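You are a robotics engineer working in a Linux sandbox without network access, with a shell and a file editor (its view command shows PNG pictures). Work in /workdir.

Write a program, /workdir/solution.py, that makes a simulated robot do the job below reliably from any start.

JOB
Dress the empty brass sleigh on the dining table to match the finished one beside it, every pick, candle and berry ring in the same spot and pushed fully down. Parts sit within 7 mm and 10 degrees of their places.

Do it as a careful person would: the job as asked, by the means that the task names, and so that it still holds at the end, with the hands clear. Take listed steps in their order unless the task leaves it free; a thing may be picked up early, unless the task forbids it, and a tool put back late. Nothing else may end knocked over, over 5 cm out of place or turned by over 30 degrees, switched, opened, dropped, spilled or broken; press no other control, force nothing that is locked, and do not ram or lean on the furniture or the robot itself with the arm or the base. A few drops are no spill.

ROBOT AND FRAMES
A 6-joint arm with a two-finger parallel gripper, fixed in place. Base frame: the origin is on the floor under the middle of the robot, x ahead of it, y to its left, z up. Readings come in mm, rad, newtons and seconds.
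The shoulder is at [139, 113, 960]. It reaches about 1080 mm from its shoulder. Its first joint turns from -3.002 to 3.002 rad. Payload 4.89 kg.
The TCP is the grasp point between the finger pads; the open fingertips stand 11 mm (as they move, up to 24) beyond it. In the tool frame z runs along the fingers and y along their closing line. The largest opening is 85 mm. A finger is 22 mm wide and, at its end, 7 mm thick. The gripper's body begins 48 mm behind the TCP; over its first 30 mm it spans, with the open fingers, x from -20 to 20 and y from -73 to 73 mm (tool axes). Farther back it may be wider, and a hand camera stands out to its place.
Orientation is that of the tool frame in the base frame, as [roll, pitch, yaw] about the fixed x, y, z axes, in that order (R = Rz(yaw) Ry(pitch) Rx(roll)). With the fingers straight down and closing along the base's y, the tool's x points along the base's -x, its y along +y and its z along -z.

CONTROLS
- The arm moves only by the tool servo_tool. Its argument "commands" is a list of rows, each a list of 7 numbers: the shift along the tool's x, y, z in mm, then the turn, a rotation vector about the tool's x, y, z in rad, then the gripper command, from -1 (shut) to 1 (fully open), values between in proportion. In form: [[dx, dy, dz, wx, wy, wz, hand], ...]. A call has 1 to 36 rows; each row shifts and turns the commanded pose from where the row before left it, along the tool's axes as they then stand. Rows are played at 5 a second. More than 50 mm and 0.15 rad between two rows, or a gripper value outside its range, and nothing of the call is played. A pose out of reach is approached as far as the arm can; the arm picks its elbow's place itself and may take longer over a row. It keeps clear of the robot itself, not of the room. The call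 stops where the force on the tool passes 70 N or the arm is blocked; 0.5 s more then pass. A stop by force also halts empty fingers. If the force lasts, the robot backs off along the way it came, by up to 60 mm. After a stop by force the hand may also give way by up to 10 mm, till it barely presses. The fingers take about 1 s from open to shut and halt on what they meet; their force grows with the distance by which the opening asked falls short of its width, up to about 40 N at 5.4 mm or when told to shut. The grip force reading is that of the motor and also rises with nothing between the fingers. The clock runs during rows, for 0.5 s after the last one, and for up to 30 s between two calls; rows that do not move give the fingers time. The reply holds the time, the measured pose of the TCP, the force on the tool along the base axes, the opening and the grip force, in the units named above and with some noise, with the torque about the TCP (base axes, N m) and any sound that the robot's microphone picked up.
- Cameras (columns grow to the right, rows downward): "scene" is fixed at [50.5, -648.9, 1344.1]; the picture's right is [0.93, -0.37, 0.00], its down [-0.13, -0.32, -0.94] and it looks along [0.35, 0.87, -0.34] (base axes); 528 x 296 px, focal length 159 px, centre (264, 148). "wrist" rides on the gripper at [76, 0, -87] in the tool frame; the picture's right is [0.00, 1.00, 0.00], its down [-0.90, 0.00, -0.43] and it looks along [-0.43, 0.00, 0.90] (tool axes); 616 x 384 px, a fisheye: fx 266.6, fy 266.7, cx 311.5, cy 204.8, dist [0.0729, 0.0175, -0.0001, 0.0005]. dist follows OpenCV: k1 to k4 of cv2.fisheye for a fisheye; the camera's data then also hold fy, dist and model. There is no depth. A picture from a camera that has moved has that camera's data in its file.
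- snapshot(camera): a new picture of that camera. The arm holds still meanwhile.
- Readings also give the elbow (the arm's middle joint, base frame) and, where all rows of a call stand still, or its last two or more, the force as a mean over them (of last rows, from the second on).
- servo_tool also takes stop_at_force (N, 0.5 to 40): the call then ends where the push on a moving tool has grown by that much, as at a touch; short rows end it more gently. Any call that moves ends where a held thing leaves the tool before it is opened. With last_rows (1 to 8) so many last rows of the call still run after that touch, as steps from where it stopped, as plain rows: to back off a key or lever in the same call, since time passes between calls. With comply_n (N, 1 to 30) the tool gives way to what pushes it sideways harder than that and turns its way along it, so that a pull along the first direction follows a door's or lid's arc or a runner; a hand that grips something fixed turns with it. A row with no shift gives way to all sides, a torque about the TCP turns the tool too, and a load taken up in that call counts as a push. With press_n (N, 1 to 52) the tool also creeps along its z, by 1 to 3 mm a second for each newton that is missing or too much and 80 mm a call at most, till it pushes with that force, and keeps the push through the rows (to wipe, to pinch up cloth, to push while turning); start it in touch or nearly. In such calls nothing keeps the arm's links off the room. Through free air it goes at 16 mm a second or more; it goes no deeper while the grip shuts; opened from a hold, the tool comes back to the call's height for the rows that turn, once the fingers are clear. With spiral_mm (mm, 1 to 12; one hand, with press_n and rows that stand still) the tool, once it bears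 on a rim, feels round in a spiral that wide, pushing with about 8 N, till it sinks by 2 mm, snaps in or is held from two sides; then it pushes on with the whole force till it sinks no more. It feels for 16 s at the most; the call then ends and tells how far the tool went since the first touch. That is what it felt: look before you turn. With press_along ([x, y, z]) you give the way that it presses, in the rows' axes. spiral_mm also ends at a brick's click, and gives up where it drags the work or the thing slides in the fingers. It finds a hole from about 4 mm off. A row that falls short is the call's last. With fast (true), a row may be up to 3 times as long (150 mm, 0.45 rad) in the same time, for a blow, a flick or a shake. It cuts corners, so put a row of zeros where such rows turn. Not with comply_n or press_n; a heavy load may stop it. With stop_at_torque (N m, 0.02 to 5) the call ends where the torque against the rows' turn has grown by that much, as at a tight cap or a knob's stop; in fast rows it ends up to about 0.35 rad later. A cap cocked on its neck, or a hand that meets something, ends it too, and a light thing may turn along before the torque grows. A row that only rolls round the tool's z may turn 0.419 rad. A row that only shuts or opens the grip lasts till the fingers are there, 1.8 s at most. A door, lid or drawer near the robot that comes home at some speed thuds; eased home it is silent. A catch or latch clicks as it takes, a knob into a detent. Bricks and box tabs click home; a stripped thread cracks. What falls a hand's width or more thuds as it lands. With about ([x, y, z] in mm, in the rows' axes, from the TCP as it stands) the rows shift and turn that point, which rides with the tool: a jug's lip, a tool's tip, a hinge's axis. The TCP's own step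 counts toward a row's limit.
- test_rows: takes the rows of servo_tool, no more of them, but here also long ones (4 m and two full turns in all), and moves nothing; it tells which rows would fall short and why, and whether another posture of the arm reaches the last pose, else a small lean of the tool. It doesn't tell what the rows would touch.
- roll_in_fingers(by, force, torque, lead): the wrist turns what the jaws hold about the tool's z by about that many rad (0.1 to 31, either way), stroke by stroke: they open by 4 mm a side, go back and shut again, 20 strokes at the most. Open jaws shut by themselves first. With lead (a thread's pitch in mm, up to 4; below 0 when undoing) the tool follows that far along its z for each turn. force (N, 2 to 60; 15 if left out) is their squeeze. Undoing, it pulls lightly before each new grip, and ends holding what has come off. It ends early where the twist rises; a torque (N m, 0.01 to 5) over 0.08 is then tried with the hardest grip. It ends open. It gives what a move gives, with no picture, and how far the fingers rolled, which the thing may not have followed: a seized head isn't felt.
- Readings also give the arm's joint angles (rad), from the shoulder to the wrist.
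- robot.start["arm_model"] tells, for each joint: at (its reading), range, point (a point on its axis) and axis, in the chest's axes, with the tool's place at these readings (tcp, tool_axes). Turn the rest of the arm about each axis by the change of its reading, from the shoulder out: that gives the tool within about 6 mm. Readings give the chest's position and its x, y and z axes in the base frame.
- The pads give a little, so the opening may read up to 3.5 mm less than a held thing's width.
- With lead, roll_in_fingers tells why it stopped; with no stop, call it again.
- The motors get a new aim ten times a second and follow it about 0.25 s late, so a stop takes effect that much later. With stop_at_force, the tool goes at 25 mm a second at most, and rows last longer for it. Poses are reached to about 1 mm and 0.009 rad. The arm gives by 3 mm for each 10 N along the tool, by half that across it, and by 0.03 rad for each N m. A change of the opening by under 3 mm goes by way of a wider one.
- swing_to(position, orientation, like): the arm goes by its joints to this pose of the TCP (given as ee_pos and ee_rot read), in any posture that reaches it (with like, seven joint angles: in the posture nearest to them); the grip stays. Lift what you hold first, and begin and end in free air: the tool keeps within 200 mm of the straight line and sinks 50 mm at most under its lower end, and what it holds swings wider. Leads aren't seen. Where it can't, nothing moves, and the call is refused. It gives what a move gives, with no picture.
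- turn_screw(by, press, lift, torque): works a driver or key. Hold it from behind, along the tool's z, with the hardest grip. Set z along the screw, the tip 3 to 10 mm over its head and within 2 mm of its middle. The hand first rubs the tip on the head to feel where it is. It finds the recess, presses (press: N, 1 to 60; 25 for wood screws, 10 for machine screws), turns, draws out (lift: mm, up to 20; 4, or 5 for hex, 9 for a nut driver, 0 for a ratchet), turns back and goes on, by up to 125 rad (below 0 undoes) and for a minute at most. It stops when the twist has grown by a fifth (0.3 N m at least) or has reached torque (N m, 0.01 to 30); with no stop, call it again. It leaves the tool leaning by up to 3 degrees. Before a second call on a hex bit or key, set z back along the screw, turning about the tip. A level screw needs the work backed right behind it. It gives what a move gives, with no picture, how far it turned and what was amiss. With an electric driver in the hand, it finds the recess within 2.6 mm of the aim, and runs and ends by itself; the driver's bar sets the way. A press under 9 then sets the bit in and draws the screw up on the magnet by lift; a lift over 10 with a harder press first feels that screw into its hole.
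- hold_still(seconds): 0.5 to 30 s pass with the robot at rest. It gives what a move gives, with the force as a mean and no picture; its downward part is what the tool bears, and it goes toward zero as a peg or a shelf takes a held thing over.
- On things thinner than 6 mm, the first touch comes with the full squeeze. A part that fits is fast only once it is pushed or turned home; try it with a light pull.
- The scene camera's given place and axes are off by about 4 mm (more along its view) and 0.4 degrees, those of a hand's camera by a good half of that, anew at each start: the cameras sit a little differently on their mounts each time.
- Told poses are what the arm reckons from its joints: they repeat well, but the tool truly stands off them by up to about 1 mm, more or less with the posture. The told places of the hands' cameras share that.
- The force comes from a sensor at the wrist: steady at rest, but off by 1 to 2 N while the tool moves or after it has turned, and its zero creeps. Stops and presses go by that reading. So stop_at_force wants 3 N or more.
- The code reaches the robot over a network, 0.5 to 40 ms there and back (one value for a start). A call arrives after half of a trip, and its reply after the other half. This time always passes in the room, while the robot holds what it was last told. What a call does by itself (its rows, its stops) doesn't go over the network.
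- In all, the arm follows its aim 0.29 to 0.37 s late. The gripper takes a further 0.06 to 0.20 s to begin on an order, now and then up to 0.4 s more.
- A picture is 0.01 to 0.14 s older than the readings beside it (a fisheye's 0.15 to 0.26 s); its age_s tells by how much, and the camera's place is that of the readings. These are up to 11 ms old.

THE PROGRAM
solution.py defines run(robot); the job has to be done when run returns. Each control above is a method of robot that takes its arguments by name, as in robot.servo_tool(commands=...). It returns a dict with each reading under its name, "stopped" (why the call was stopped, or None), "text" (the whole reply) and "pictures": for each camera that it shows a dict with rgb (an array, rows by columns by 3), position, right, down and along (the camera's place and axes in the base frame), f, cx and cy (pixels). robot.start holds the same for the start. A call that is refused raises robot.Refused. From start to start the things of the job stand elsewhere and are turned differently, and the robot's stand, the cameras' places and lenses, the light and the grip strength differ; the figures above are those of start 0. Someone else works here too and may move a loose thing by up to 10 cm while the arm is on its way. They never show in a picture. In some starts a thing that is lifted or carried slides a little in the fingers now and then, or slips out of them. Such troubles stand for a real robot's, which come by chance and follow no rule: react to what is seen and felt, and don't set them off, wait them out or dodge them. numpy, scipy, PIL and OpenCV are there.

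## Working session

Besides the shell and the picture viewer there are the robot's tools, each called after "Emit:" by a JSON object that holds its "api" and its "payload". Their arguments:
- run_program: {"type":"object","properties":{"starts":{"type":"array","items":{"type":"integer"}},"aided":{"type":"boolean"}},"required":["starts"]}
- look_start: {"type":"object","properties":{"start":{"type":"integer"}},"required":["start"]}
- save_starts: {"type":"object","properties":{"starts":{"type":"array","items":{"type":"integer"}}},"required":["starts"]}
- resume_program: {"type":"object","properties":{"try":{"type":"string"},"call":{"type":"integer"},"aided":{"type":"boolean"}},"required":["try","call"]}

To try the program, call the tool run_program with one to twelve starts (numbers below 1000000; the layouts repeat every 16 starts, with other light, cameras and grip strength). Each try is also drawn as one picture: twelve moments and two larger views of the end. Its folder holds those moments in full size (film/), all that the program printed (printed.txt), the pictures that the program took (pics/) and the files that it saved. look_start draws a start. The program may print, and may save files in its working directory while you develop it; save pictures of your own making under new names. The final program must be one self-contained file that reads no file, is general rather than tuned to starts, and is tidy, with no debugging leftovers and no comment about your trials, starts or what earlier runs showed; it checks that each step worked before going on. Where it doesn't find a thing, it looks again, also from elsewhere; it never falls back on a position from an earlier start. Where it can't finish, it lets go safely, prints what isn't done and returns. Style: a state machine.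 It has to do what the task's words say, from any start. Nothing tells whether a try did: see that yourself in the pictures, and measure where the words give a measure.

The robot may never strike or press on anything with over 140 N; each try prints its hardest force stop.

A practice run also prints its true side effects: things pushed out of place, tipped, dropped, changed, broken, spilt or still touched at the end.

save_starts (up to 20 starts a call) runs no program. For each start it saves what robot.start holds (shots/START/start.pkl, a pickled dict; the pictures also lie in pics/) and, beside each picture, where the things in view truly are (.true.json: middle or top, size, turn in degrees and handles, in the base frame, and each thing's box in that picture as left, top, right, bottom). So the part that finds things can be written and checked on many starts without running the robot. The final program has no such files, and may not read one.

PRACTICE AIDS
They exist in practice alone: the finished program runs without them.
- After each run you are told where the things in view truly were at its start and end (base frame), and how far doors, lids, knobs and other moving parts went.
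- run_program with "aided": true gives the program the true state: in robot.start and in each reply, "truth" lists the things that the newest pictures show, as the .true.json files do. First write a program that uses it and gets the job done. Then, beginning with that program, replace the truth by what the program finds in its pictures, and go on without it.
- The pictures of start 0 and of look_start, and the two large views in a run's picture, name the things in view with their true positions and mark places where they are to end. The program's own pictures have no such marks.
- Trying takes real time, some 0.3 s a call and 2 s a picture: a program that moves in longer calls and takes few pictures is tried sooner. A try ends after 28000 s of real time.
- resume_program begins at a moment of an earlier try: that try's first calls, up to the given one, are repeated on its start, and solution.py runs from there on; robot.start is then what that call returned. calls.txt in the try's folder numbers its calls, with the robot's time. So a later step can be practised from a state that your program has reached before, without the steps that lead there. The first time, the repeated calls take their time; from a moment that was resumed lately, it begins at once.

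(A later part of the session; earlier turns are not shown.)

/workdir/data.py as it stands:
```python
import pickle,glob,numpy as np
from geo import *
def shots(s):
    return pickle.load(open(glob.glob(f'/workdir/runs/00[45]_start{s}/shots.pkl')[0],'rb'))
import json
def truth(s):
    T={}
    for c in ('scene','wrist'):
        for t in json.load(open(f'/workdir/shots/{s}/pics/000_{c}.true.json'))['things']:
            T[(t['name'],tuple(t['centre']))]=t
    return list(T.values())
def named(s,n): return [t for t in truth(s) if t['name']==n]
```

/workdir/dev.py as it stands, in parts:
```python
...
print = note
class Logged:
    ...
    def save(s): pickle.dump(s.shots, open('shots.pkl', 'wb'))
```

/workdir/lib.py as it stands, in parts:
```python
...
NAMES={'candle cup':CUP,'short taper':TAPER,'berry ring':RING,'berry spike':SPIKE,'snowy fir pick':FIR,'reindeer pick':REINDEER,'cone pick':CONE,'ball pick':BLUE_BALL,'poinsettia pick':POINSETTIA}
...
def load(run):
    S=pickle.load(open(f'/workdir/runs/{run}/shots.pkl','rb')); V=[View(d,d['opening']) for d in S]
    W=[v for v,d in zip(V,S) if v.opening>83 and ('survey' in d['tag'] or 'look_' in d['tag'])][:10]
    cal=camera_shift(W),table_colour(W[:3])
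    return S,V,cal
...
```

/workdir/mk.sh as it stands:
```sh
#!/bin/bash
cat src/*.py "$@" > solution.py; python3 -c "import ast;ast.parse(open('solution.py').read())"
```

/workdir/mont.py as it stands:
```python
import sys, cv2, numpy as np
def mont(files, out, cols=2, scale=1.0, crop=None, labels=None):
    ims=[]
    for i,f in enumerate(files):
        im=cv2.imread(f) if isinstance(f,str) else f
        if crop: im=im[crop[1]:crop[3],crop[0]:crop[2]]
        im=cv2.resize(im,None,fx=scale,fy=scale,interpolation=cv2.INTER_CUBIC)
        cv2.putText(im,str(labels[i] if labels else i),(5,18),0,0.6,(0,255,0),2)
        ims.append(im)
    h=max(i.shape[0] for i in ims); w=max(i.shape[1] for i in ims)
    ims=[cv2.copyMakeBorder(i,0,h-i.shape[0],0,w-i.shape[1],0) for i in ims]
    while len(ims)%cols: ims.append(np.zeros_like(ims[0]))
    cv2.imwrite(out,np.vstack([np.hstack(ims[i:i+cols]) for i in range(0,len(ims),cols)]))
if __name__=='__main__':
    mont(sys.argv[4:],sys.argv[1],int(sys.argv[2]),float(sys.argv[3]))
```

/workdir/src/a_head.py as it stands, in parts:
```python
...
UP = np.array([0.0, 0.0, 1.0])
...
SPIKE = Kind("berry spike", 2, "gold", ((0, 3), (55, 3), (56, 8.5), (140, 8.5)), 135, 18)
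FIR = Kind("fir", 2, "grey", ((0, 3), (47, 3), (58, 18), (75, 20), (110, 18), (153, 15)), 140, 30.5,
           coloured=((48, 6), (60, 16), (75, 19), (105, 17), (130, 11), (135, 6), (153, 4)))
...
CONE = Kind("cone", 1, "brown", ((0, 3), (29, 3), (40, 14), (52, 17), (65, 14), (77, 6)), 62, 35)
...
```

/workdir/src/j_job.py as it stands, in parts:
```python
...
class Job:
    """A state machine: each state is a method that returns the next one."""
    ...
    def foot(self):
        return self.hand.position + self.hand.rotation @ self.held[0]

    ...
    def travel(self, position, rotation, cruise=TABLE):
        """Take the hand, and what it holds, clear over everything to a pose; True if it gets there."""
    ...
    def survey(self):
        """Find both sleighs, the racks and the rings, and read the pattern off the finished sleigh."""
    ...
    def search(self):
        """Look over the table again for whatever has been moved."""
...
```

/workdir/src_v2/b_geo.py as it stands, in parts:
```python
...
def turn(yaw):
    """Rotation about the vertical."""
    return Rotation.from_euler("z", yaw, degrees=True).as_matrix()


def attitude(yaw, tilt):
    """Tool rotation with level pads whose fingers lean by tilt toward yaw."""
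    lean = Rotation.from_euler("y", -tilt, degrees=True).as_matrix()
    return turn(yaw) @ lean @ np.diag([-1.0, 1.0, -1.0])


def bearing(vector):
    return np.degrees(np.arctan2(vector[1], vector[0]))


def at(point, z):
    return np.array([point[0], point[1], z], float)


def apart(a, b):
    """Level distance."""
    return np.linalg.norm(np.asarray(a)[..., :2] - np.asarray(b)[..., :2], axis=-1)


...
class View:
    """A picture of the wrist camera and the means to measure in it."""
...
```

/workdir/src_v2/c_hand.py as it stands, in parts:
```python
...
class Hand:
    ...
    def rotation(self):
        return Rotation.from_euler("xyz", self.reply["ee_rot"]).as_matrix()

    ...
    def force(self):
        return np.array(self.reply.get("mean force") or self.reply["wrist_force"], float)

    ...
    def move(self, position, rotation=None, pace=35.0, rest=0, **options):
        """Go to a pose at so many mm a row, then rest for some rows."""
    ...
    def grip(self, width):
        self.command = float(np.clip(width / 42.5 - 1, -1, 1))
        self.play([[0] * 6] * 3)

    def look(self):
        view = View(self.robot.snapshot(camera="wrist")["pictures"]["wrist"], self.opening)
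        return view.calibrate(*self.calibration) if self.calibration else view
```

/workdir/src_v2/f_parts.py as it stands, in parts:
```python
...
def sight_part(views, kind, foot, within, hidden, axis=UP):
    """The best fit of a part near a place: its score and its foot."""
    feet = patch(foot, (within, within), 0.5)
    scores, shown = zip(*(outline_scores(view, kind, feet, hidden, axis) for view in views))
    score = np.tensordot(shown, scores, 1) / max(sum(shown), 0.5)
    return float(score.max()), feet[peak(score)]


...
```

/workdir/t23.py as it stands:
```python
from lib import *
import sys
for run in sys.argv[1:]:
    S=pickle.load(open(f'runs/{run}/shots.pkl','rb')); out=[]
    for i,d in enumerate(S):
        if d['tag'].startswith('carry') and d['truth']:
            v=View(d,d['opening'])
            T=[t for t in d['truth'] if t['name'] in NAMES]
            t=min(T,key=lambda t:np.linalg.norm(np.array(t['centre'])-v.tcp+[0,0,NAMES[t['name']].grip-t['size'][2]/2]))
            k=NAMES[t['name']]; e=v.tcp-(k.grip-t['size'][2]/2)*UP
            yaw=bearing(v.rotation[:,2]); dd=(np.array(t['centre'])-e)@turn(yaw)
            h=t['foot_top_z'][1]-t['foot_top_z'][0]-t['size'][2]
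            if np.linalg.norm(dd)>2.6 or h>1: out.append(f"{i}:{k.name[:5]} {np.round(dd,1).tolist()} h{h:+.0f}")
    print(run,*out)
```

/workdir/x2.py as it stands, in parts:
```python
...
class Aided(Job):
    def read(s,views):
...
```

Emit:
{"api": "run_program", "payload": {"starts": [10,12,13,15,25,26,28,40], "aided": true}}

```text
start 10: the program ran to its end; ended at 628 s after 393 calls; force stops 0; side effects: none; picture: runs/013_start10/film.png
truly, at the start (base frame, mm): brass sleigh middle [854.0, -340.0, 822.0], turned -98.0 degrees; poinsettia pick middle [751.0, 75.0, 797.0], turned -98.0 degrees; poinsettia pick middle [739.0, -4.0, 797.0], turned -98.0 degrees; berry spike middle [831.0, 98.0, 835.0], turned -98.0 degrees; berry spike middle [809.0, -50.0, 835.0], turned -98.0 degrees; snowy fir pick middle [905.0, 87.0, 842.0], turned -98.0 degrees; short taper middle [819.0, 25.0, 819.0], turned -98.0 degrees; short taper middle [893.0, 14.0, 819.0], turned -98.0 degrees; snowy fir pick middle [883.0, -61.0, 842.0], turned -98.0 degrees; candle cup middle [728.0, -121.0, 790.0], turned -90.0 degrees; candle cup middle [728.0, -188.0, 790.0], turned -90.0 degrees; cone pick middle [728.0, -255.0, 804.0], turned -90.0 degrees; ball pick middle [728.0, -322.0, 800.0], turned -90.0 degrees; ball pick middle [728.0, -389.0, 800.0], turned -90.0 degrees; reindeer pick middle [729.0, -458.0, 813.0], turned -90.0 degrees; berry ring middle [717.0, -530.0, 765.0], turned -28.0 degrees
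truly, at the end (base frame, mm): brass sleigh middle [854.0, -340.0, 822.0], turned -98.0 degrees; poinsettia pick middle [843.0, -214.0, 830.0], turned -98.0 degrees; poinsettia pick middle [823.0, -356.0, 830.0], turned -98.0 degrees; berry spike middle [885.0, -318.0, 868.0], turned -148.0 degrees; berry spike middle [879.0, -366.0, 868.0], turned -137.0 degrees; snowy fir pick middle [900.0, -222.0, 875.0], turned -136.0 degrees; short taper middle [872.0, -412.0, 881.0], turned -151.0 degrees; short taper middle [891.0, -269.0, 881.0], turned -117.0 degrees; snowy fir pick middle [867.0, -462.0, 874.0], turned -139.0 degrees; candle cup middle [892.0, -269.0, 822.0], turned -117.0 degrees; candle cup middle [872.0, -412.0, 822.0], turned -144.0 degrees; cone pick middle [830.0, -309.0, 836.0], turned -104.0 degrees; ball pick middle [836.0, -262.0, 832.0], turned -45.0 degrees; ball pick middle [816.0, -404.0, 832.0], turned -159.0 degrees; reindeer pick middle [810.0, -453.0, 845.0], turned -98.0 degrees; berry ring middle [890.0, -270.0, 852.0], turned -75.0 degrees
done [] []

start 12: the program ran to its end; ended at 619 s after 402 calls; force stops 0; side effects: none; picture: runs/013_start12/film.png
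truly, at the start (base frame, mm): brass sleigh middle [838.0, -239.0, 822.0], turned -85.0 degrees; poinsettia pick middle [692.0, 129.0, 797.0], turned -89.0 degrees; poinsettia pick middle [694.0, 49.0, 797.0], turned -89.0 degrees; berry spike middle [767.0, 165.0, 835.0], turned -89.0 degrees; berry spike middle [770.0, 16.0, 835.0], turned -89.0 degrees; snowy fir pick middle [843.0, 167.0, 842.0], turned -89.0 degrees; short taper middle [768.0, 91.0, 819.0], turned -89.0 degrees; short taper middle [843.0, 93.0, 819.0], turned -89.0 degrees; snowy fir pick middle [846.0, 17.0, 842.0], turned -89.0 degrees; candle cup middle [720.0, -83.0, 790.0], turned -90.0 degrees; candle cup middle [720.0, -150.0, 790.0], turned -90.0 degrees; cone pick middle [720.0, -217.0, 804.0], turned -90.0 degrees; ball pick middle [720.0, -284.0, 800.0], turned -90.0 degrees; ball pick middle [720.0, -351.0, 800.0], turned -90.0 degrees; reindeer pick middle [720.0, -419.0, 813.0], turned -90.0 degrees; berry ring middle [756.0, -496.0, 765.0], turned -100.0 degrees
truly, at the end (base frame, mm): brass sleigh middle [838.0, -239.0, 822.0], turned -85.0 degrees; poinsettia pick middle [798.0, -118.0, 830.0], turned -84.0 degrees; poinsettia pick middle [812.0, -262.0, 830.0], turned -84.0 degrees; berry spike middle [863.0, -211.0, 868.0], turned -131.0 degrees; berry spike middle [870.0, -258.0, 868.0], turned -112.0 degrees; snowy fir pick middle [857.0, -115.0, 875.0], turned -109.0 degrees; short taper middle [872.0, -304.0, 881.0], turned -107.0 degrees; short taper middle [859.0, -161.0, 881.0], turned -97.0 degrees; snowy fir pick middle [878.0, -354.0, 875.0], turned -117.0 degrees; candle cup middle [859.0, -161.0, 822.0], turned -95.0 degrees; candle cup middle [872.0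, -305.0, 822.0], turned -89.0 degrees; cone pick middle [808.0, -215.0, 836.0], turned -84.0 degrees; ball pick middle [804.0, -167.0, 832.0], turned -26.0 degrees; ball pick middle [817.0, -310.0, 832.0], turned -140.0 degrees; reindeer pick middle [822.0, -359.0, 846.0], turned -76.0 degrees; berry ring middle [859.0, -162.0, 852.0], turned -60.0 degrees
done [] []

start 13: the program ran to its end; ended at 738 s after 475 calls; force stops 0; side effects: none; picture: runs/013_start13/film.png
truly, at the start (base frame, mm): brass sleigh middle [830.0, -240.0, 822.0], turned 95.0 degrees; poinsettia pick middle [668.0, 147.0, 797.0], turned -85.0 degrees; poinsettia pick middle [675.0, 68.0, 797.0], turned -85.0 degrees; berry spike middle [741.0, 188.0, 835.0], turned -85.0 degrees; berry spike middle [753.0, 39.0, 835.0], turned -85.0 degrees; snowy fir pick middle [816.0, 194.0, 842.0], turned -85.0 degrees; short taper middle [746.0, 114.0, 819.0], turned -85.0 degrees; short taper middle [821.0, 120.0, 819.0], turned -85.0 degrees; snowy fir pick middle [829.0, 45.0, 842.0], turned -85.0 degrees; candle cup middle [673.0, -42.0, 790.0], turned -85.0 degrees; candle cup middle [679.0, -108.0, 790.0], turned -85.0 degrees; cone pick middle [684.0, -175.0, 804.0], turned -85.0 degrees; ball pick middle [690.0, -242.0, 800.0], turned -85.0 degrees; ball pick middle [695.0, -309.0, 800.0], turned -85.0 degrees; reindeer pick middle [701.0, -377.0, 813.0], turned -85.0 degrees; berry ring middle [670.0, -445.0, 765.0], turned -90.0 degrees
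truly, at the end (base frame, mm): brass sleigh middle [830.0, -240.0, 822.0], turned 95.0 degrees; poinsettia pick middle [869.0, -360.0, 830.0], turned 94.0 degrees; poinsettia pick middle [856.0, -216.0, 830.0], turned 95.0 degrees; berry spike middle [806.0, -270.0, 868.0], turned -115.0 degrees; berry spike middle [800.0, -221.0, 868.0], turned -104.0 degrees; snowy fir pick middle [813.0, -366.0, 875.0], turned -122.0 degrees; short taper middle [795.0, -173.0, 881.0], turned -107.0 degrees; short taper middle [809.0, -316.0, 881.0], turned -94.0 degrees; snowy fir pick middle [791.0, -126.0, 874.0], turned -94.0 degrees; candle cup middle [809.0, -317.0, 822.0], turned -106.0 degrees; candle cup middle [795.0, -174.0, 822.0], turned -89.0 degrees; cone pick middle [860.0, -264.0, 836.0], turned -93.0 degrees; ball pick middle [866.0, -311.0, 832.0], turned -129.0 degrees; ball pick middle [851.0, -169.0, 832.0], turned -112.0 degrees; reindeer pick middle [846.0, -120.0, 845.0], turned 96.0 degrees; berry ring middle [808.0, -317.0, 852.0], turned -112.0 degrees
done [] []

start 15: the program ran to its end; ended at 349 s after 227 calls; force stops 0; side effects: none; picture: runs/013_start15/film.png
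truly, at the start (base frame, mm): brass sleigh middle [830.0, -253.0, 822.0], turned -88.0 degrees; poinsettia pick middle [707.0, 94.0, 797.0], turned -89.0 degrees; poinsettia pick middle [708.0, 14.0, 797.0], turned -89.0 degrees; berry spike middle [782.0, 129.0, 835.0], turned -89.0 degrees; berry spike middle [783.0, -21.0, 835.0], turned -89.0 degrees; snowy fir pick middle [857.0, 130.0, 842.0], turned -89.0 degrees; short taper middle [782.0, 55.0, 819.0], turned -89.0 degrees; short taper middle [857.0, 56.0, 819.0], turned -89.0 degrees; snowy fir pick middle [859.0, -20.0, 842.0], turned -89.0 degrees; candle cup middle [641.0, 6.0, 790.0], turned -90.0 degrees; candle cup middle [641.0, -61.0, 790.0], turned -90.0 degrees; cone pick middle [641.0, -128.0, 804.0], turned -90.0 degrees; ball pick middle [641.0, -195.0, 800.0], turned -90.0 degrees; ball pick middle [642.0, -262.0, 800.0], turned -90.0 degrees; reindeer pick middle [642.0, -331.0, 813.0], turned -90.0 degrees; berry ring middle [674.0, -475.0, 765.0], turned -78.0 degrees
truly, at the end (base frame, mm): brass sleigh middle [830.0, -253.0, 822.0], turned -88.0 degrees; poinsettia pick middle [707.0, 94.0, 797.0], turned -89.0 degrees; poinsettia pick middle [708.0, 14.0, 797.0], turned -89.0 degrees; berry spike middle [859.0, -227.0, 868.0], turned -127.0 degrees; berry spike middle [857.0, -271.0, 868.0], turned -106.0 degrees; snowy fir pick middle [857.0, 130.0, 842.0], turned -89.0 degrees; short taper middle [859.0, -321.0, 881.0], turned -109.0 degrees; short taper middle [855.0, -176.0, 881.0], turned -99.0 degrees; snowy fir pick middle [772.0, -61.0, 780.0], turned -88.0 degrees; candle cup middle [856.0, -177.0, 822.0], turned -113.0 degrees; candle cup middle [859.0, -321.0,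 822.0], turned -138.0 degrees; cone pick middle [641.0, -128.0, 804.0], turned -90.0 degrees; ball pick middle [641.0, -195.0, 800.0], turned -90.0 degrees; ball pick middle [642.0, -262.0, 800.0], turned -90.0 degrees; reindeer pick middle [642.0, -331.0, 813.0], turned -90.0 degrees; berry ring middle [854.0, -176.0, 852.0], turned -40.0 degrees
FAILED Abort('dropped') fir 8 []

start 25: the program ran to its end; ended at 366 s after 222 calls; force stops 0; side effects: none; picture: runs/013_start25/film.png
truly, at the start (base frame, mm): brass sleigh middle [799.0, -346.0, 822.0], turned -86.0 degrees; poinsettia pick middle [653.0, 75.0, 797.0], turned -85.0 degrees; poinsettia pick middle [660.0, -5.0, 797.0], turned -85.0 degrees; berry spike middle [726.0, 115.0, 835.0], turned -85.0 degrees; berry spike middle [739.0, -33.0, 835.0], turned -85.0 degrees; snowy fir pick middle [801.0, 122.0, 842.0], turned -85.0 degrees; short taper middle [732.0, 42.0, 819.0], turned -85.0 degrees; short taper middle [806.0, 48.0, 819.0], turned -85.0 degrees; snowy fir pick middle [814.0, -27.0, 842.0], turned -85.0 degrees; candle cup middle [662.0, -109.0, 790.0], turned -87.0 degrees; candle cup middle [666.0, -176.0, 790.0], turned -87.0 degrees; cone pick middle [669.0, -242.0, 804.0], turned -87.0 degrees; ball pick middle [672.0, -309.0, 800.0], turned -87.0 degrees; ball pick middle [676.0, -376.0, 800.0], turned -87.0 degrees; reindeer pick middle [679.0, -445.0, 813.0], turned -87.0 degrees; berry ring middle [682.0, -577.0, 765.0], turned -83.0 degrees
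truly, at the end (base frame, mm): brass sleigh middle [799.0, -346.0, 822.0], turned -86.0 degrees; poinsettia pick middle [653.0, 75.0, 797.0], turned -85.0 degrees; poinsettia pick middle [660.0, -5.0, 797.0], turned -85.0 degrees; berry spike middle [826.0, -319.0, 868.0], turned -127.0 degrees; berry spike middle [830.0, -367.0, 868.0], turned -114.0 degrees; snowy fir pick middle [801.0, 122.0, 842.0], turned -85.0 degrees; short taper middle [831.0, -414.0, 881.0], turned -108.0 degrees; short taper middle [821.0, -270.0, 881.0], turned -95.0 degrees; candle cup middle [821.0, -270.0, 822.0], turned -107.0 degrees; candle cup middle [832.0, -413.0, 822.0], turned -137.0 degrees; cone pick middle [669.0, -243.0, 804.0], turned -87.0 degrees; ball pick middle [672.0, -310.0, 800.0], turned -87.0 degrees; ball pick middle [676.0, -377.0, 800.0], turned -87.0 degrees; reindeer pick middle [679.0, -446.0, 813.0], turned -87.0 degrees; berry ring middle [820.0, -270.0, 852.0], turned -47.0 degrees; berry ring middle [830.0, -414.0, 852.0], turned -43.0 degrees
FAILED Abort('dropped') fir 8 []

start 26: the program ran to its end; ended at 621 s after 397 calls; force stops 0; side effects: none; picture: runs/013_start26/film.png
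truly, at the start (base frame, mm): brass sleigh middle [854.0, -340.0, 822.0], turned -98.0 degrees; poinsettia pick middle [751.0, 75.0, 797.0], turned -98.0 degrees; poinsettia pick middle [739.0, -4.0, 797.0], turned -98.0 degrees; berry spike middle [831.0, 98.0, 835.0], turned -98.0 degrees; berry spike middle [809.0, -50.0, 835.0], turned -98.0 degrees; snowy fir pick middle [905.0, 87.0, 842.0], turned -98.0 degrees; short taper middle [819.0, 25.0, 819.0], turned -98.0 degrees; short taper middle [893.0, 14.0, 819.0], turned -98.0 degrees; snowy fir pick middle [883.0, -61.0, 842.0], turned -98.0 degrees; candle cup middle [728.0, -121.0, 790.0], turned -90.0 degrees; candle cup middle [728.0, -188.0, 790.0], turned -90.0 degrees; cone pick middle [728.0, -255.0, 804.0], turned -90.0 degrees; ball pick middle [728.0, -322.0, 800.0], turned -90.0 degrees; ball pick middle [728.0, -389.0, 800.0], turned -90.0 degrees; reindeer pick middle [729.0, -458.0, 813.0], turned -90.0 degrees; berry ring middle [717.0, -530.0, 765.0], turned -28.0 degrees
truly, at the end (base frame, mm): brass sleigh middle [854.0, -340.0, 822.0], turned -98.0 degrees; poinsettia pick middle [843.0, -214.0, 830.0], turned -97.0 degrees; poinsettia pick middle [823.0, -357.0, 830.0], turned -98.0 degrees; berry spike middle [887.0, -318.0, 868.0], turned -148.0 degrees; berry spike middle [878.0, -364.0, 868.0], turned -141.0 degrees; snowy fir pick middle [899.0, -224.0, 875.0], turned -134.0 degrees; short taper middle [872.0, -412.0, 881.0], turned -147.0 degrees; short taper middle [891.0, -270.0, 881.0], turned -117.0 degrees; snowy fir pick middle [865.0, -461.0, 875.0], turned -139.0 degrees; candle cup middle [891.0, -269.0, 822.0], turned -119.0 degrees; candle cup middle [872.0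, -412.0, 822.0], turned -146.0 degrees; cone pick middle [829.0, -309.0, 836.0], turned -107.0 degrees; ball pick middle [836.0, -262.0, 832.0], turned -46.0 degrees; ball pick middle [817.0, -404.0, 832.0], turned -159.0 degrees; reindeer pick middle [810.0, -453.0, 845.0], turned -99.0 degrees; berry ring middle [890.0, -270.0, 852.0], turned -75.0 degrees
done [] []

start 28: the program ran to its end; ended at 640 s after 416 calls; force stops 0; side effects: none; picture: runs/013_start28/film.png
truly, at the start (base frame, mm): brass sleigh middle [838.0, -239.0, 822.0], turned -85.0 degrees; poinsettia pick middle [692.0, 130.0, 797.0], turned -89.0 degrees; poinsettia pick middle [694.0, 50.0, 797.0], turned -89.0 degrees; berry spike middle [767.0, 165.0, 835.0], turned -89.0 degrees; berry spike middle [770.0, 16.0, 835.0], turned -89.0 degrees; snowy fir pick middle [842.0, 167.0, 842.0], turned -89.0 degrees; short taper middle [768.0, 91.0, 819.0], turned -89.0 degrees; short taper middle [843.0, 93.0, 819.0], turned -89.0 degrees; snowy fir pick middle [846.0, 17.0, 842.0], turned -89.0 degrees; candle cup middle [720.0, -83.0, 790.0], turned -90.0 degrees; candle cup middle [720.0, -150.0, 790.0], turned -90.0 degrees; cone pick middle [720.0, -217.0, 804.0], turned -90.0 degrees; ball pick middle [720.0, -284.0, 800.0], turned -90.0 degrees; ball pick middle [720.0, -351.0, 800.0], turned -90.0 degrees; reindeer pick middle [720.0, -419.0, 813.0], turned -90.0 degrees; berry ring middle [756.0, -496.0, 765.0], turned -100.0 degrees
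truly, at the end (base frame, mm): brass sleigh middle [838.0, -239.0, 822.0], turned -85.0 degrees; poinsettia pick middle [799.0, -119.0, 830.0], turned -85.0 degrees; poinsettia pick middle [812.0, -262.0, 830.0], turned -85.0 degrees; berry spike middle [863.0, -209.0, 868.0], turned -125.0 degrees; berry spike middle [870.0, -258.0, 868.0], turned -112.0 degrees; snowy fir pick middle [857.0, -115.0, 874.0], turned -109.0 degrees; short taper middle [872.0, -305.0, 881.0], turned -108.0 degrees; short taper middle [859.0, -161.0, 881.0], turned -97.0 degrees; snowy fir pick middle [878.0, -354.0, 875.0], turned -117.0 degrees; candle cup middle [859.0, -161.0, 822.0], turned -96.0 degrees; candle cup middle [872.0, -305.0, 822.0], turned -89.0 degrees; cone pick middle [807.0, -215.0, 836.0], turned -85.0 degrees; ball pick middle [803.0, -166.0, 832.0], turned -25.0 degrees; ball pick middle [817.0, -310.0, 832.0], turned -140.0 degrees; reindeer pick middle [821.0, -358.0, 845.0], turned -85.0 degrees; berry ring middle [857.0, -162.0, 852.0], turned -126.0 degrees
done [] ['search:berry ring']

start 40: the program ran to its end; ended at 638 s after 393 calls; force stops 0; side effects: none; picture: runs/013_start40/film.png
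truly, at the start (base frame, mm): brass sleigh middle [904.0, -220.0, 822.0], turned -93.0 degrees; poinsettia pick middle [809.0, 150.0, 797.0], turned -90.0 degrees; poinsettia pick middle [809.0, 70.0, 797.0], turned -90.0 degrees; berry spike middle [885.0, 185.0, 835.0], turned -90.0 degrees; berry spike middle [885.0, 35.0, 835.0], turned -90.0 degrees; snowy fir pick middle [960.0, 185.0, 842.0], turned -90.0 degrees; short taper middle [884.0, 111.0, 819.0], turned -90.0 degrees; snowy fir pick middle [960.0, 35.0, 842.0], turned -90.0 degrees; candle cup middle [764.0, -33.0, 790.0], turned -91.0 degrees; candle cup middle [763.0, -100.0, 790.0], turned -91.0 degrees; cone pick middle [762.0, -167.0, 804.0], turned -91.0 degrees; ball pick middle [761.0, -234.0, 800.0], turned -91.0 degrees; ball pick middle [760.0, -301.0, 800.0], turned -91.0 degrees; reindeer pick middle [760.0, -369.0, 813.0], turned -91.0 degrees; berry ring middle [748.0, -489.0, 765.0], turned -24.0 degrees; berry ring middle [788.0, -552.0, 765.0], turned -116.0 degrees
truly, at the end (base frame, mm): brass sleigh middle [904.0, -220.0, 822.0], turned -93.0 degrees; poinsettia pick middle [883.0, -96.0, 830.0], turned -93.0 degrees; poinsettia pick middle [874.0, -240.0, 830.0], turned -93.0 degrees; berry spike middle [933.0, -197.0, 868.0], turned -133.0 degrees; berry spike middle [932.0, -245.0, 868.0], turned -119.0 degrees; snowy fir pick middle [939.0, -101.0, 875.0], turned -118.0 degrees; short taper middle [927.0, -291.0, 881.0], turned -113.0 degrees; short taper middle [936.0, -148.0, 881.0], turned -103.0 degrees; snowy fir pick middle [926.0, -341.0, 875.0], turned -124.0 degrees; candle cup middle [936.0, -147.0, 822.0], turned -113.0 degrees; candle cup middle [928.0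, -291.0, 822.0], turned -91.0 degrees; cone pick middle [877.0, -192.0, 836.0], turned -96.0 degrees; ball pick middle [880.0, -144.0, 832.0], turned -35.0 degrees; ball pick middle [871.0, -288.0, 832.0], turned -152.0 degrees; reindeer pick middle [869.0, -336.0, 845.0], turned -94.0 degrees; berry ring middle [935.0, -148.0, 852.0], turned 13.0 degrees
done [] []
```

```bash
cd /workdir && for s in 15 25; do awk '/approach fir/{f=1} f{print}' runs/013_start$s/log.txt | sed -e 's/stopped in row/STOP/' -e "s/\['mean force/[mf/" | cut -c1-330 | grep -v "^\[{" | head -24; echo; done; awk '/approach reindeer/{f=1} f{print}' runs/013_start12/log.txt | sed -e 's/stopped in row.*/STOP/' -e "s/\['mean force/[mf/" | cut -c1-200 | head -34
```

```text
approach fir 6 [30.0, 30.11, 1.43, 6.0] 6.0 6.0
  # 206 travel<locate t 321.8 [853.8, -226.9, 978.0] [3.133, 0.524, 3.074] F [-0.2, 0.0, -0.6] T [0.02, -0.06, -0.03] w 24.3 0.1  
  # 207 travel<locate t 323.6 [861.5, -20.1, 979.3] [-3.134, 0.523, -2.616] F [-2.5, -2.0, 1.0] T [0.23, -0.3, 0.03] w 24.3 0.2  
  # 208 travel<locate t 325.8 [861.2, -21.9, 952.6] [3.136, 0.527, -2.615] F [-0.1, -0.1, 0.6] T [0.0, 0.04, 0.01] w 24.3 0.0  [mf: [-0.04, 0.1, 0.23]']
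  # 209 grip<locate t 327.4 [861.3, -21.9, 952.7] [3.136, 0.527, -2.615] F [0.3, -0.2, 0.1] T [0.02, 0.04, 0.03] w 46.4 0.1  [mf: [0.06, -0.09, 0.12]']
  pic 53 locate
sight fir 0.71 [861.2, -21.15, 765.3] [862.7, -20.15, 765.3]
  # 211 take<grasp t 328.3 [863.0, -19.8, 952.9] [3.136, 0.527, -2.615] F [0.0, -0.3, -0.5] T [0.05, -0.05, 0.01] w 46.4 0.0  
  # 212 take<grasp t 331.1 [862.4, -19.7, 905.4] [3.136, 0.527, -2.615] F [0.3, 0.8, 0.8] T [-0.12, 0.14, 0.01] w 46.4 0.0  
  pic 54 take<grasp
  # 214 grip<take t 333.0 [862.3, -19.7, 904.8] [3.136, 0.527, -2.615] F [-0.1, 0.8, 0.2] T [-0.07, 0.04, -0.02] w 28.2 33.7  [mf: [0.1, 0.71, 0.26]']
  # 215 grasp t 334.6 [862.3, -19.5, 937.4] [3.136, 0.527, -2.615] F [0.2, 0.5, 0.5] T [-0.06, 0.09, -0.04] w 22.7 0.8  
  # 216 travel<carry t 335.7 [862.3, -20.0, 966.8] [3.138, 0.53, -2.612] F [-0.4, 0.2, 1.9] T [-0.07, 0.09, 0.0] w 0.0 27.1 STOP 3: the held thing left the tool; the commanded pose is now the measured one ['heard: thud, thud', 'stopped in row 3: the held thing left the tool; the commanded pose is now the measured one']
DROPPED fir
  pic 55 dropped
  # 218 travel<rise t 336.6 [862.7, -20.1, 998.0] [3.136, 0.527, -2.614] F [-0.2, 0.7, 0.0] T [-0.06, 0.0, -0.01] w 0.0 26.6  
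  # 219 travel<rise t 338.6 [639.8, -50.1, 999.3] [3.141, 0.271, -3.141] F [1.9, 1.4, 0.0] T [-0.22, 0.29, -0.04] w 0.0 26.8  
  # 220 travel<rise t 340.2 [640.7, -50.3, 1099.9] [-3.14, 0.26, -3.14] F [2.0, 1.9, -0.4] T [-0.29, 0.29, -0.07] w 0.0 27.4  [mf: [1.91, 1.94, 0.03]']
  # 221 grip<rise t 342.7 [640.7, -49.9, 1099.9] [-3.14, 0.256, -3.14] F [2.5, 2.0, -0.4] T [-0.32, 0.37, -0.06] w 85.1 0.1  [mf: [2.27, 1.78, -0.26]']
  # 222 look_from<dropped t 344.1 [660.0, -50.1, 1059.9] [-3.141, 0.264, -3.14] F [2.3, 1.5, 0.2] T [-0.23, 0.34, -0.04] w 85.1 0.0  [mf: [2.8, 1.6, -0.07]']
  pic 56 look_from<dropped
  # 224 look_from<dropped t 346.8 [659.5, -299.7, 1059.6] [-3.141, 0.264, 3.142] F [2.3, 1.9, -0.4] T [-0.29, 0.33, -0.07] w 85.1 0.0  [mf: [2.35, 1.35, -0.28]']
  pic 57 look_from<dropped
  # 226 look_from<dropped t 349.4 [659.4, -549.5, 1059.6] [-3.142, 0.253, 3.134] F [2.3, 1.9, -0.1] T [-0.28, 0.37, -0.04] w 85.1 0.0  [mf: [2.45, 1.39, 0.05]']

approach fir 6 [30.0, 36.76, 4.07, 6.0] 6.0 6.0
  # 202 travel<locate t 338.1 [823.6, -320.9, 978.6] [3.142, 0.527, 3.128] F [-0.4, -0.2, -0.5] T [0.0, -0.08, -0.01] w 24.4 0.0  
  # 203 travel<locate t 340.6 [814.7, -31.1, 977.9] [-3.14, 0.518, -2.497] F [0.9, -1.4, 0.8] T [0.09, 0.17, 0.09] w 24.4 0.0  
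  # 204 travel<locate t 342.6 [815.2, -31.2, 953.3] [-3.14, 0.529, -2.498] F [-0.6, 0.0, 0.5] T [-0.02, -0.04, -0.01] w 24.4 0.1  [mf: [-0.49, 0.28, 0.22]']
  # 205 grip<locate t 344.3 [815.1, -31.2, 953.3] [-3.14, 0.529, -2.506] F [-0.2, -0.1, 0.4] T [0.0, 0.02, 0.01] w 46.4 0.1  [mf: [-0.17, 0.05, 0.34]']
  pic 51 locate
sight fir 0.63 [815.05, -30.95, 765.3] [815.55, -29.95, 765.3]
  # 207 take<grasp t 345.3 [815.6, -30.0, 953.2] [-3.14, 0.529, -2.506] F [-0.5, 0.2, 0.1] T [-0.02, -0.04, -0.02] w 46.4 0.0  
  # 208 take<grasp t 348.2 [815.4, -30.1, 905.7] [-3.14, 0.529, -2.506] F [0.4, 0.4, 0.4] T [-0.06, 0.07, -0.01] w 46.4 0.1  
  pic 52 take<grasp
  # 210 grip<take t 350.2 [815.4, -30.2, 905.8] [-3.138, 0.529, -2.505] F [0.9, 0.2, 0.4] T [-0.12, 0.1, 0.0] w 29.2 30.7  [mf: [0.66, -0.02, 0.11]']
  # 211 grasp t 351.9 [815.5, -30.1, 937.5] [-3.14, 0.529, -2.506] F [0.3, 0.3, -0.7] T [0.0, 0.0, -0.01] w 29.2 30.5  
  # 212 travel<carry t 353.6 [815.5, -29.9, 1056.8] [-3.14, 0.529, -2.506] F [-0.2, 0.4, -0.8] T [-0.01, -0.06, -0.02] w 0.0 19.3 STOP 5: the held thing left the tool; the commanded pose is now the measured one ['stopped in row 5: the held thing left the tool; the commanded pose is now the measured one']
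DROPPED fir
  pic 53 dropped
  # 214 travel<rise t 355.6 [639.5, -50.3, 1056.3] [3.138, 0.265, 3.138] F [0.2, 1.3, -1.6] T [-0.15, -0.06, -0.02] w 0.0 18.9  
  # 215 travel<rise t 357.1 [640.7, -49.6, 1099.2] [-3.14, 0.255, 3.14] F [0.4, 0.9, -2.5] T [-0.1, -0.06, -0.02] w 0.0 19.4  [mf: [-0.01, 1.32, -2.07]']
  # 216 grip<rise t 359.3 [640.4, -49.4, 1099.1] [-3.135, 0.258, -3.142] F [0.3, 0.7, -1.5] T [-0.06, -0.03, -0.01] w 85.3 0.0  [mf: [0.38, 1.09, -1.71]']
  # 217 look_from<dropped t 360.8 [659.6, -50.4, 1060.2] [3.136, 0.262, 3.138] F [0.2, 1.6, -1.4] T [-0.18, -0.04, -0.02] w 85.3 0.0  [mf: [0.54, 1.13, -1.68]']
  pic 54 look_from<dropped
  # 219 look_from<dropped t 363.6 [661.7, -299.4, 1060.8] [-3.14, 0.267, -3.141] F [0.6, 1.5, -1.7] T [-0.16, 0.01, -0.03] w 85.3 0.0  [mf: [0.44, 1.04, -1.28]']
  pic 55 look_from<dropped
  # 221 look_from<dropped t 366.4 [661.5, -550.3, 1060.6] [-3.14, 0.26, -3.133] F [-0.1, 1.4, -1.3] T [-0.16, -0.05, -0.02] w 85.3 0.0  [mf: [0.33, 1.0, -1.22]']
  pic 56 look_from<dropped

approach reindeer 0 [30.0, 0.21, 4.97, 6.0] 6.0 6.0
  # 250 travel<locate t 393.1 [858.3, -115.8, 991.5] [3.138, 0.517, -3.074] F [-0.3, 0.9, -1.5] T [-0.11, -0.13, -0.09] w 37.1 0.0  
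  # 251 travel<locate t 395.9 [720.7, -417.5, 990.4] [3.138, 0.525, -3.14] F [0.5, 1.0, -0.7] T [-0.13, 0.02, -0.07] w 37.1 0.0  
  # 252 travel<locate t 400.9 [722.8, -417.4, 895.3] [-3.137, 0.529, -3.136] F [-1.1, -0.4, 0.7] T [0.06, -0.09, 0.02] w 37.1 0.1  [mf: [-0.76, -0.38, 0.56]']
  # 253 grip<locate t 402.5 [722.8, -417.4, 895.3] [-3.137, 0.529, -3.136] F [-0.5, -0.5, 0.4] T [0.07, -0.04, 0.04] w 51.2 0.2  [mf: [-0.83, -0.45, 0.56]']
  pic 63 locate
sight reindeer 0.78 [722.09, -417.1, 765.3] [721.59, -420.1, 765.3]
  # 255 take<grasp t 403.5 [721.7, -420.1, 895.1] [-3.137, 0.529, -3.136] F [0.1, -0.2, 0.2] T [0.03, 0.04, 0.02] w 51.2 0.1  
  # 256 take<grasp t 406.7 [722.0, -420.7, 837.2] [-3.137, 0.529, -3.136] F [-0.1, -0.6, 0.1] T [0.09, 0.0, 0.04] w 50.9 0.1  
  pic 64 take<grasp
  # 258 grip<take t 408.4 [722.0, -420.4, 837.1] [-3.138, 0.529, -3.136] F [-0.5, 0.9, 0.1] T [0.15, -0.07, 0.04] w 34.7 22.0  [mf: [-0.18, 0.52, 0.16]']
  # 259 grasp t 410.1 [722.6, -420.1, 868.8] [-3.136, 0.527, -3.136] F [0.0, -0.7, -0.6] T [0.09, -0.05, 0.04] w 34.7 22.0  
  # 260 travel<carry t 411.1 [722.4, -420.3, 925.2] [-3.134, 0.527, -3.135] F [0.3, -0.8, -1.2] T [0.09, -0.06, 0.05] w 34.7 22.3  
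  # 261 travel<carry t 412.6 [823.8, -358.3, 924.4] [3.14, 0.525, -3.059] F [0.0, 0.3, -0.9] T [-0.05, -0.09, -0.02] w 34.7 21.7  
  # 262 travel<carry t 414.0 [823.2, -358.5, 918.6] [-3.141, 0.518, -3.049] F [0.3, 0.2, 0.4] T [-0.03, 0.08, -0.01] w 34.7 22.6  [mf: [0.53, 0.18, 0.1]']
  pic 65 carry
track 3 3 [839.07, -236.06, 823.0] 5.51
  # 264 align t 415.9 [824.3, -358.1, 906.2] [-3.141, 0.518, -3.049] F [0.0, -0.6, -0.3] T [0.08, -0.02, 0.04] w 34.7 21.3  [mf: [0.21, -0.43, -0.13]']
  pic 66 align
track 3 3 [838.85, -235.82, 823.0] 5.48
align reindeer target [822.46, -358.2, 833.26] exp [824.03, -357.48, 834.25] seen [830.63, -357.55, 834.25]
  # 266 align t 417.7 [816.1, -357.8, 904.0] [-3.141, 0.518, -3.049] F [0.2, 0.2, 0.0] T [-0.02, 0.04, -0.02] w 34.7 22.3  [mf: [0.0, 0.17, -0.12]']
  pic 67 align
track 3 3 [839.39, -236.08, 823.0] 5.45
align reindeer target [822.94, -358.45, 833.26] exp [822.88, -357.7, 832.4] seen [823.34, -357.66, 832.4]
  # 268 set_down<insert t 419.5 [816.2, -358.5, 897.5] [-3.141, 0.518, -3.049] F [-0.3, -0.1, 0.0] T [0.02, -0.11, 0.0] w 34.7 22.2 STOP
insert reindeer short 27.67 off [0.21, 0.11] [-0.7, 0.0, 0.0]
  # 269 feel_foot<insert t 421.1 [816.4, -358.7, 908.7] [-3.141, 0.518, -3.049] F [-0.3, -0.1, -0.9] T [0.02, -0.12, 0.0] w 34.7 21.3  [mf: [-0.46, -0.25, -1.09]']
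  # 270 align t 422.4 [816.4, -358.7, 908.6] [-3.141, 0.518, -3.049] F [-0.1, 0.1, -0.2] T [0.0, -0.02, -0.01] w 34.7 21.5  [mf: [-0.1, 0.21, -0.22]']
  pic 68 align
track 3 3 [838.9, -236.01, 823.0] 5.44
align reindeer target [822.42, -358.2, 833.0] exp [823.34, -358.45, 833.11] seen [826.99, -358.13, 833.11]
  # 272 align t 423.9 [812.8, -358.3, 909.7] [-3.141, 0.518, -3.049] F [0.4, 0.5, -0.1] T [-0.05, 0.05, -0.04] w 34.7 22.2  [mf: [0.32, 0.45, 0.07]']
  pic 69 align
```

```bash
cd /workdir && cat > t26.py <<'E'
from lib import *
import sys,re
rows=[]
for run in sys.argv[2:]:
    S=pickle.load(open(f'runs/{run}/shots.pkl','rb')); L=open(f'runs/{run}/log.txt').read().split('\n')
    for i,d in enumerate(S):
        if d['tag'].startswith('take<grasp') and d['truth']:
            v=View(d,d['opening']); T=[t for t in d['truth'] if t['name'] in NAMES]
            t=min(T,key=lambda t:apart(t['centre'],v.tcp))
            if sys.argv[1] not in t['name']: continue
            k=[j for j,l in enumerate(L) if l.startswith(f"  # {d['call']+1} ")][0]
            w=[re.search(r' w (\S+) (\S+)',l).groups() for l in L[k:k+6] if ' w ' in l]
            dd=(v.tcp-at(t['centre'],t['foot_top_z'][0]))@turn(bearing(v.rotation[:,2]))
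            rows.append((float(w[0][0]),run,np.round(dd,1).tolist(),round(np.degrees(np.arccos(-v.rotation[2,2]))),round(bearing(v.rotation[:,2])-t['yaw']-90),' '.join(a for a,b in w),w[0][1]))
for r in sorted(rows): print(*r[1:])
E
python3 t26.py fir $(ls runs | grep -E "^01[0-3]")
```

```text
012_start12 [4.0, -2.4, 141.9] 30 32 27.5 27.5 27.5 27.5 27.2 21.6
012_start11 [3.6, -2.0, 142.1] 30 26 28.0 28.0 28.0 28.0 28.0 22.9
012_start12 [3.4, -2.3, 142.1] 30 31 28.0 28.0 28.0 28.0 28.0 21.5
012_start8 [3.1, -2.9, 141.4] 30 31 28.1 28.1 28.1 28.1 28.1 37.3
013_start15 [3.2, -1.6, 141.9] 30 30 28.2 22.7 0.0 0.0 33.7
012_start7 [2.9, -2.4, 141.6] 30 41 28.4 28.4 28.4 26.9 26.9 31.3
013_start13 [-0.5, 1.2, 141.1] 30 38 28.4 28.4 28.4 28.4 28.4 21.8
012_start10 [-1.8, -3.6, 142.1] 30 41 28.5 28.5 28.5 28.5 28.5 38.1
013_start12 [3.2, -1.8, 141.5] 30 32 28.5 28.5 28.5 28.5 28.5 22.2
012_start13 [-0.3, 1.2, 141.6] 30 10 28.7 28.7 28.7 28.7 28.7 21.2
012_start13 [-0.3, 1.4, 140.6] 30 37 28.7 28.7 28.7 28.7 28.7 21.9
013_start13 [0.0, 2.2, 140.9] 30 10 28.7 28.7 28.7 28.7 28.7 21.6
012_start10 [-1.1, -2.9, 142.1] 30 34 28.8 28.8 28.8 28.8 28.8 38.1
012_start3 [-1.3, -0.2, 142.1] 30 42 28.8 28.8 28.8 28.8 28.8 25.9
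013_start10 [-1.3, -4.0, 141.9] 30 41 28.8 28.8 28.8 28.8 28.8 38.8
013_start10 [-0.0, -1.9, 142.4] 30 35 28.8 28.8 28.8 27.6 27.6 37.8
013_start40 [2.2, -2.6, 141.1] 30 31 28.8 28.8 28.8 28.8 28.8 29.9
012_start3 [-0.0, -0.0, 141.7] 30 33 29.2 29.2 29.2 29.2 29.2 26.0
012_start7 [1.2, -1.9, 142.0] 30 32 29.2 29.2 29.2 29.2 29.2 31.7
013_start25 [-0.4, -4.0, 142.6] 30 31 29.2 29.2 0.0 0.0 30.7
013_start28 [0.8, -1.7, 141.6] 30 32 29.2 29.2 29.2 29.2 29.2 30.8
012_start14 [-0.5, 0.2, 141.3] 30 23 29.3 29.3 29.3 29.3 29.3 34.0
013_start26 [-1.2, -2.7, 141.5] 30 42 29.3 29.3 29.3 29.3 29.3 25.0
012_start11 [1.7, -2.9, 141.9] 30 21 29.6 29.6 29.6 29.6 29.6 22.6
012_start12 [1.2, -0.3, 141.1] 30 20 29.6 29.6 29.6 29.6 29.6 22.1
012_start12 [2.5, -0.1, 141.4] 30 20 29.6 24.3 24.3 24.3 24.3 21.9
012_start12 [2.5, 0.3, 142.6] 30 23 29.6 29.6 29.6 29.1 29.1 21.8
013_start28 [-1.1, -1.0, 141.9] 30 24 29.6 29.2 29.2 29.2 29.2 30.9
012_start8 [-0.2, -1.7, 142.1] 30 26 29.7 29.7 29.7 29.7 29.7 38.6
012_start14 [-0.4, -0.5, 141.2] 30 29 29.9 29.9 29.9 29.9 29.9 33.4
013_start26 [-2.1, -2.1, 140.6] 30 35 30.0 30.0 30.0 30.0 30.0 24.7
013_start12 [0.1, -1.2, 141.4] 30 25 30.1 30.1 30.1 29.1 29.1 21.7
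013_start40 [0.6, -1.6, 140.9] 30 24 30.1 30.1 30.1 30.1 30.1 29.6
012_start12 [-73.4, -0.7, 161.7] 30 -1 46.1 46.4 46.1 46.1 46.4 0.1
012_start12 [-67.7, 1.1, 161.6] 30 -1 46.1 46.4 46.4 46.1 46.4 0.2
012_start12 [-79.4, 1.0, 161.3] 30 -1 46.4 46.4 46.4 46.4 46.4 0.0
012_start12 [-76.9, 0.3, 161.6] 30 -1 46.4 46.4 46.4 46.4 46.4 0.0
012_start12 [-73.4, -0.8, 161.9] 30 -1 46.4 46.4 46.4 46.4 46.4 0.2
```

```bash
cd /workdir && python3 t23.py $(ls runs | grep -E "^013") | sed -E 's/[0-9]+:(berry|taper|candl|blue |fir|poins|reind|cone) \[-?[0-9.]+, -?[0-9.]+, (-?[01]\.[0-9]|-7[0-9]\.[0-9])\] h\+[0-9]//g' | tr -s ' '; cat > x4.py <<'E'
import dataclasses
def run(robot):
    r=Logged(robot); j=Job(r); j.survey(); h=j.hand
    for kind,grips in ((FIR,(140,132,124,116,108,100,92)),(CONE,(70,62,54)),(SPIKE,(135,120))):
        p=min([p for p in j.parts if p.kind is kind],key=lambda p:p.foot[1]); j.part=p; j.hole=6
        yaw=bearing(p.foot-(230,-400,0)) if kind is not CONE else 0
        j.travel(p.foot+kind.hover*UP,attitude(yaw,30)); h.grip(56)
        p.foot=sight_part([h.look()],kind,p.foot,12,p.hidden)[1]
        out=[]
        for g in grips:
            ok=h.move(p.foot+g*UP,pace=5,rest=1,stop_at_force=5); h.grip(0); out.append((g,ok,h.opening,h.force.round(1).tolist())); h.grip(56)
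        builtins.print(kind.name,out)
        h.move(p.foot+kind.hover*UP,pace=8)
    r.save()
E
./mk.sh dev.py x4.py
```

```text
013_start10 60:fir [-0.0, 1.0, -3.0] h+1 
013_start12 65:reind [0.1, 0.3, -4.5] h+5 
013_start13 
013_start15 
013_start25 
013_start26 
013_start28 
013_start40 
```

Emit:
{"api": "run_program", "payload": {"starts": [15], "aided": true}}

```text
start 15: the program ran to its end; ended at 122 s after 77 calls; force stops 0; side effects: none; picture: runs/014_start15/film.png
truly, at the start (base frame, mm): brass sleigh middle [830.0, -253.0, 822.0], turned -88.0 degrees; poinsettia pick middle [707.0, 94.0, 797.0], turned -89.0 degrees; poinsettia pick middle [708.0, 14.0, 797.0], turned -89.0 degrees; berry spike middle [782.0, 129.0, 835.0], turned -89.0 degrees; berry spike middle [783.0, -21.0, 835.0], turned -89.0 degrees; snowy fir pick middle [857.0, 130.0, 842.0], turned -89.0 degrees; short taper middle [782.0, 55.0, 819.0], turned -89.0 degrees; short taper middle [857.0, 56.0, 819.0], turned -89.0 degrees; snowy fir pick middle [859.0, -20.0, 842.0], turned -89.0 degrees; candle cup middle [641.0, 6.0, 790.0], turned -90.0 degrees; candle cup middle [641.0, -61.0, 790.0], turned -90.0 degrees; cone pick middle [641.0, -128.0, 804.0], turned -90.0 degrees; ball pick middle [641.0, -195.0, 800.0], turned -90.0 degrees; ball pick middle [642.0, -262.0, 800.0], turned -90.0 degrees; reindeer pick middle [642.0, -331.0, 813.0], turned -90.0 degrees; berry ring middle [674.0, -475.0, 765.0], turned -78.0 degrees
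truly, at the end (base frame, mm): brass sleigh middle [830.0, -253.0, 822.0], turned -88.0 degrees; poinsettia pick middle [707.0, 94.0, 797.0], turned -89.0 degrees; poinsettia pick middle [708.0, 14.0, 797.0], turned -89.0 degrees; berry spike middle [782.0, 129.0, 835.0], turned -89.0 degrees; berry spike middle [784.0, -21.0, 835.0], turned -89.0 degrees; snowy fir pick middle [857.0, 130.0, 842.0], turned -89.0 degrees; short taper middle [782.0, 55.0, 819.0], turned -89.0 degrees; short taper middle [857.0, 56.0, 819.0], turned -89.0 degrees; snowy fir pick middle [860.0, -21.0, 841.0], turned -90.0 degrees; candle cup middle [641.0, 6.0, 790.0], turned -90.0 degrees; candle cup middle [641.0, -61.0, 790.0], turned -90.0 degrees; cone pick middle [641.0, -128.0, 804.0], turned -90.0 degrees; ball pick middle [641.0, -195.0, 800.0], turned -90.0 degrees; ball pick middle [642.0, -262.0, 800.0], turned -90.0 degrees; reindeer pick middle [642.0, -331.0, 813.0], turned -90.0 degrees; berry ring middle [674.0, -475.0, 765.0], turned -78.0 degrees
fir [(140, True, 26.9, [0.2, 0.5, 0.1]), (132, True, 32.6, [0.1, -0.2, 0.3]), (124, True, 37.1, [0.2, -0.1, 0.4]), (116, True, 39.0, [-0.1, -0.0, -0.4]), (108, True, 40.0, [-0.1, -0.4, -0.2]), (100, False, 40.0, [0.6, -1.2, 2.7]), (92, False, 40.3, [1.0, -1.5, 3.0])]
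cone [(70, True, 34.9, [-0.3, 0.0, 0.2]), (62, True, 34.9, [0.4, -0.4, 0.1]), (54, True, 34.6, [0.1, -0.2, 0.3])]
berry spike [(135, True, 17.9, [-0.2, 0.2, 0.2]), (120, True, 17.9, [0.2, -0.2, 0.4])]
```

```bash
cd /workdir && awk '/approach reindeer/{f=1} f{print}' runs/013_start12/log.txt | sed -e 's/stopped in row.*/STOP/' -e "s/\['mean force/[mf/" | cut -c1-200 | sed -n '35,50p'; python3 - <<'E'
from lib import *
S=pickle.load(open('runs/013_start12/shots.pkl','rb'))
for i in range(63,74):
    print(i,S[i]['tag'],[(t['centre'],t['yaw'],t['foot_top_z']) for t in S[i]['truth'] if 'reindeer' in t['name']])
mont([S[j]['rgb'][::-1,::-1,::-1].copy() for j in (64,65,69,70)],'v/a.png',2,2,crop=(130,0,480,300))
import glob
for f in sorted(glob.glob('runs/01[0-3]*/shots.pkl')):
    S=pickle.load(open(f,'rb')); T=[d['truth'] for d in S if d['truth']]
    last={}
    for t in T[-25:]:
        for x in t: last[x['name']]=x
    if 'reindeer pick' in last and last['reindeer pick']['foot_top_z'][0]>790: print(f[5:16],(last['reindeer pick']['yaw']-last['brass sleigh']['yaw']+180)%360-180,end='; ')
E
```

```text
track 3 3 [839.17, -235.71, 823.0] 5.55
align reindeer target [822.91, -358.12, 833.0] exp [823.68, -357.51, 834.29] seen [823.68, -357.51, 834.29]
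  # 274 set_down<insert t 425.6 [812.0, -358.8, 898.5] [-3.141, 0.518, -3.049] F [0.0, -1.6, 0.4] T [0.2, 0.02, 0.13] w 34.7 22.1  
  # 275 set_down<insert t 427.1 [811.9, -358.9, 889.1] [-3.14, 0.517, -3.049] F [-0.4, 0.5, -1.4] T [-0.12, 0.0, -0.05] w 34.7 22.4 STOP
insert reindeer short 15.27 off [-0.48, -0.38] [-0.7, 0.0, 0.0]
  # 276 release t 428.5 [811.8, -358.8, 887.9] [-3.138, 0.52, -3.047] F [1.3, 0.3, -1.5] T [-0.03, 0.05, -0.02] w 34.7 22.1 STOP
  # 277 release t 430.0 [811.7, -358.8, 887.7] [-3.138, 0.524, -3.047] F [0.8, 0.6, 4.4] T [-0.01, 0.12, -0.02] w 34.7 22.2  [mf: [0.6, 0.64, 4.26]']
pressed reindeer 13.94 [0.6, 0.64, 4.26]
  # 278 grip<let_go t 432.0 [811.8, -358.8, 887.8] [-3.138, 0.522, -3.047] F [0.4, -0.5, -0.3] T [0.06, 0.02, 0.03] w 40.8 0.1  [mf: [0.73, -0.17, -0.16]']
  # 279 let_go<release t 433.7 [811.7, -358.6, 915.0] [-3.138, 0.52, -3.047] F [-0.2, 0.3, -1.1] T [-0.03, -0.11, -0.03] w 40.8 0.2  
  pic 70 release
stands 0.73 2.55
approach cone 3 [30.0, -0.24, 5.55, 6.0] 6.0 6.0
  # 281 travel<locate t 435.4 [811.9, -358.8, 932.6] [-3.138, 0.522, -3.047] F [-0.1, 0.1, -0.6] T [0.0, -0.07, -0.02] w 40.3 0.0  
  # 282 travel<locate t 437.0 [721.7, -216.8, 932.5] [3.141, 0.527, 3.133] F [-0.2, -0.1, -0.4] T [0.01, -0.06, 0.01] w 40.3 0.2  
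  # 283 travel<locate t 440.4 [721.6, -216.1, 877.7] [3.14, 0.525, 3.133] F [0.0, 0.3, 0.4] T [-0.04, 0.03, -0.03] w 40.3 0.2  [mf: [-0.1, 0.3, 0.76]']
63 locate [([720.0, -420.0, 813.0], -90.0, [765.0, 862.0])]
64 take<grasp [([720.0, -420.0, 813.0], -90.0, [765.0, 862.0])]
65 carry [([824.0, -358.0, 890.0], -85.0, [840.0, 940.0])]
66 align [([825.0, -358.0, 877.0], -85.0, [827.0, 927.0])]
67 align [([817.0, -358.0, 875.0], -85.0, [825.0, 925.0])]
68 align [([817.0, -359.0, 880.0], -85.0, [830.0, 930.0])]
69 align [([813.0, -358.0, 881.0], -85.0, [831.0, 931.0])]
70 release [([822.0, -359.0, 846.0], -76.0, [797.0, 894.0])]
71 locate [([822.0, -359.0, 846.0], -76.0, [797.0, 894.0])]
72 take<grasp [([822.0, -359.0, 846.0], -76.0, [797.0, 894.0])]
73 carry [([822.0, -359.0, 846.0], -76.0, [797.0, 894.0])]
010_start13 1.0; 011_start0/ 0.0; 011_start1/ -1.0; 011_start2/ -1.0; 011_start4/ -1.0; 011_start5/ 0.0; 011_start6/ 0.0; 012_start10 0.0; 012_start11 -1.0; 012_start12 0.0; 012_start14 -1.0; 012_start3/ 0.0; 012_start7/ -1.0; 012_start8/ -1.0; 013_start10 0.0; 013_start12 9.0; 013_start13 1.0; 013_start26 -1.0; 013_start28 0.0; 013_start40 -1.0; 
```

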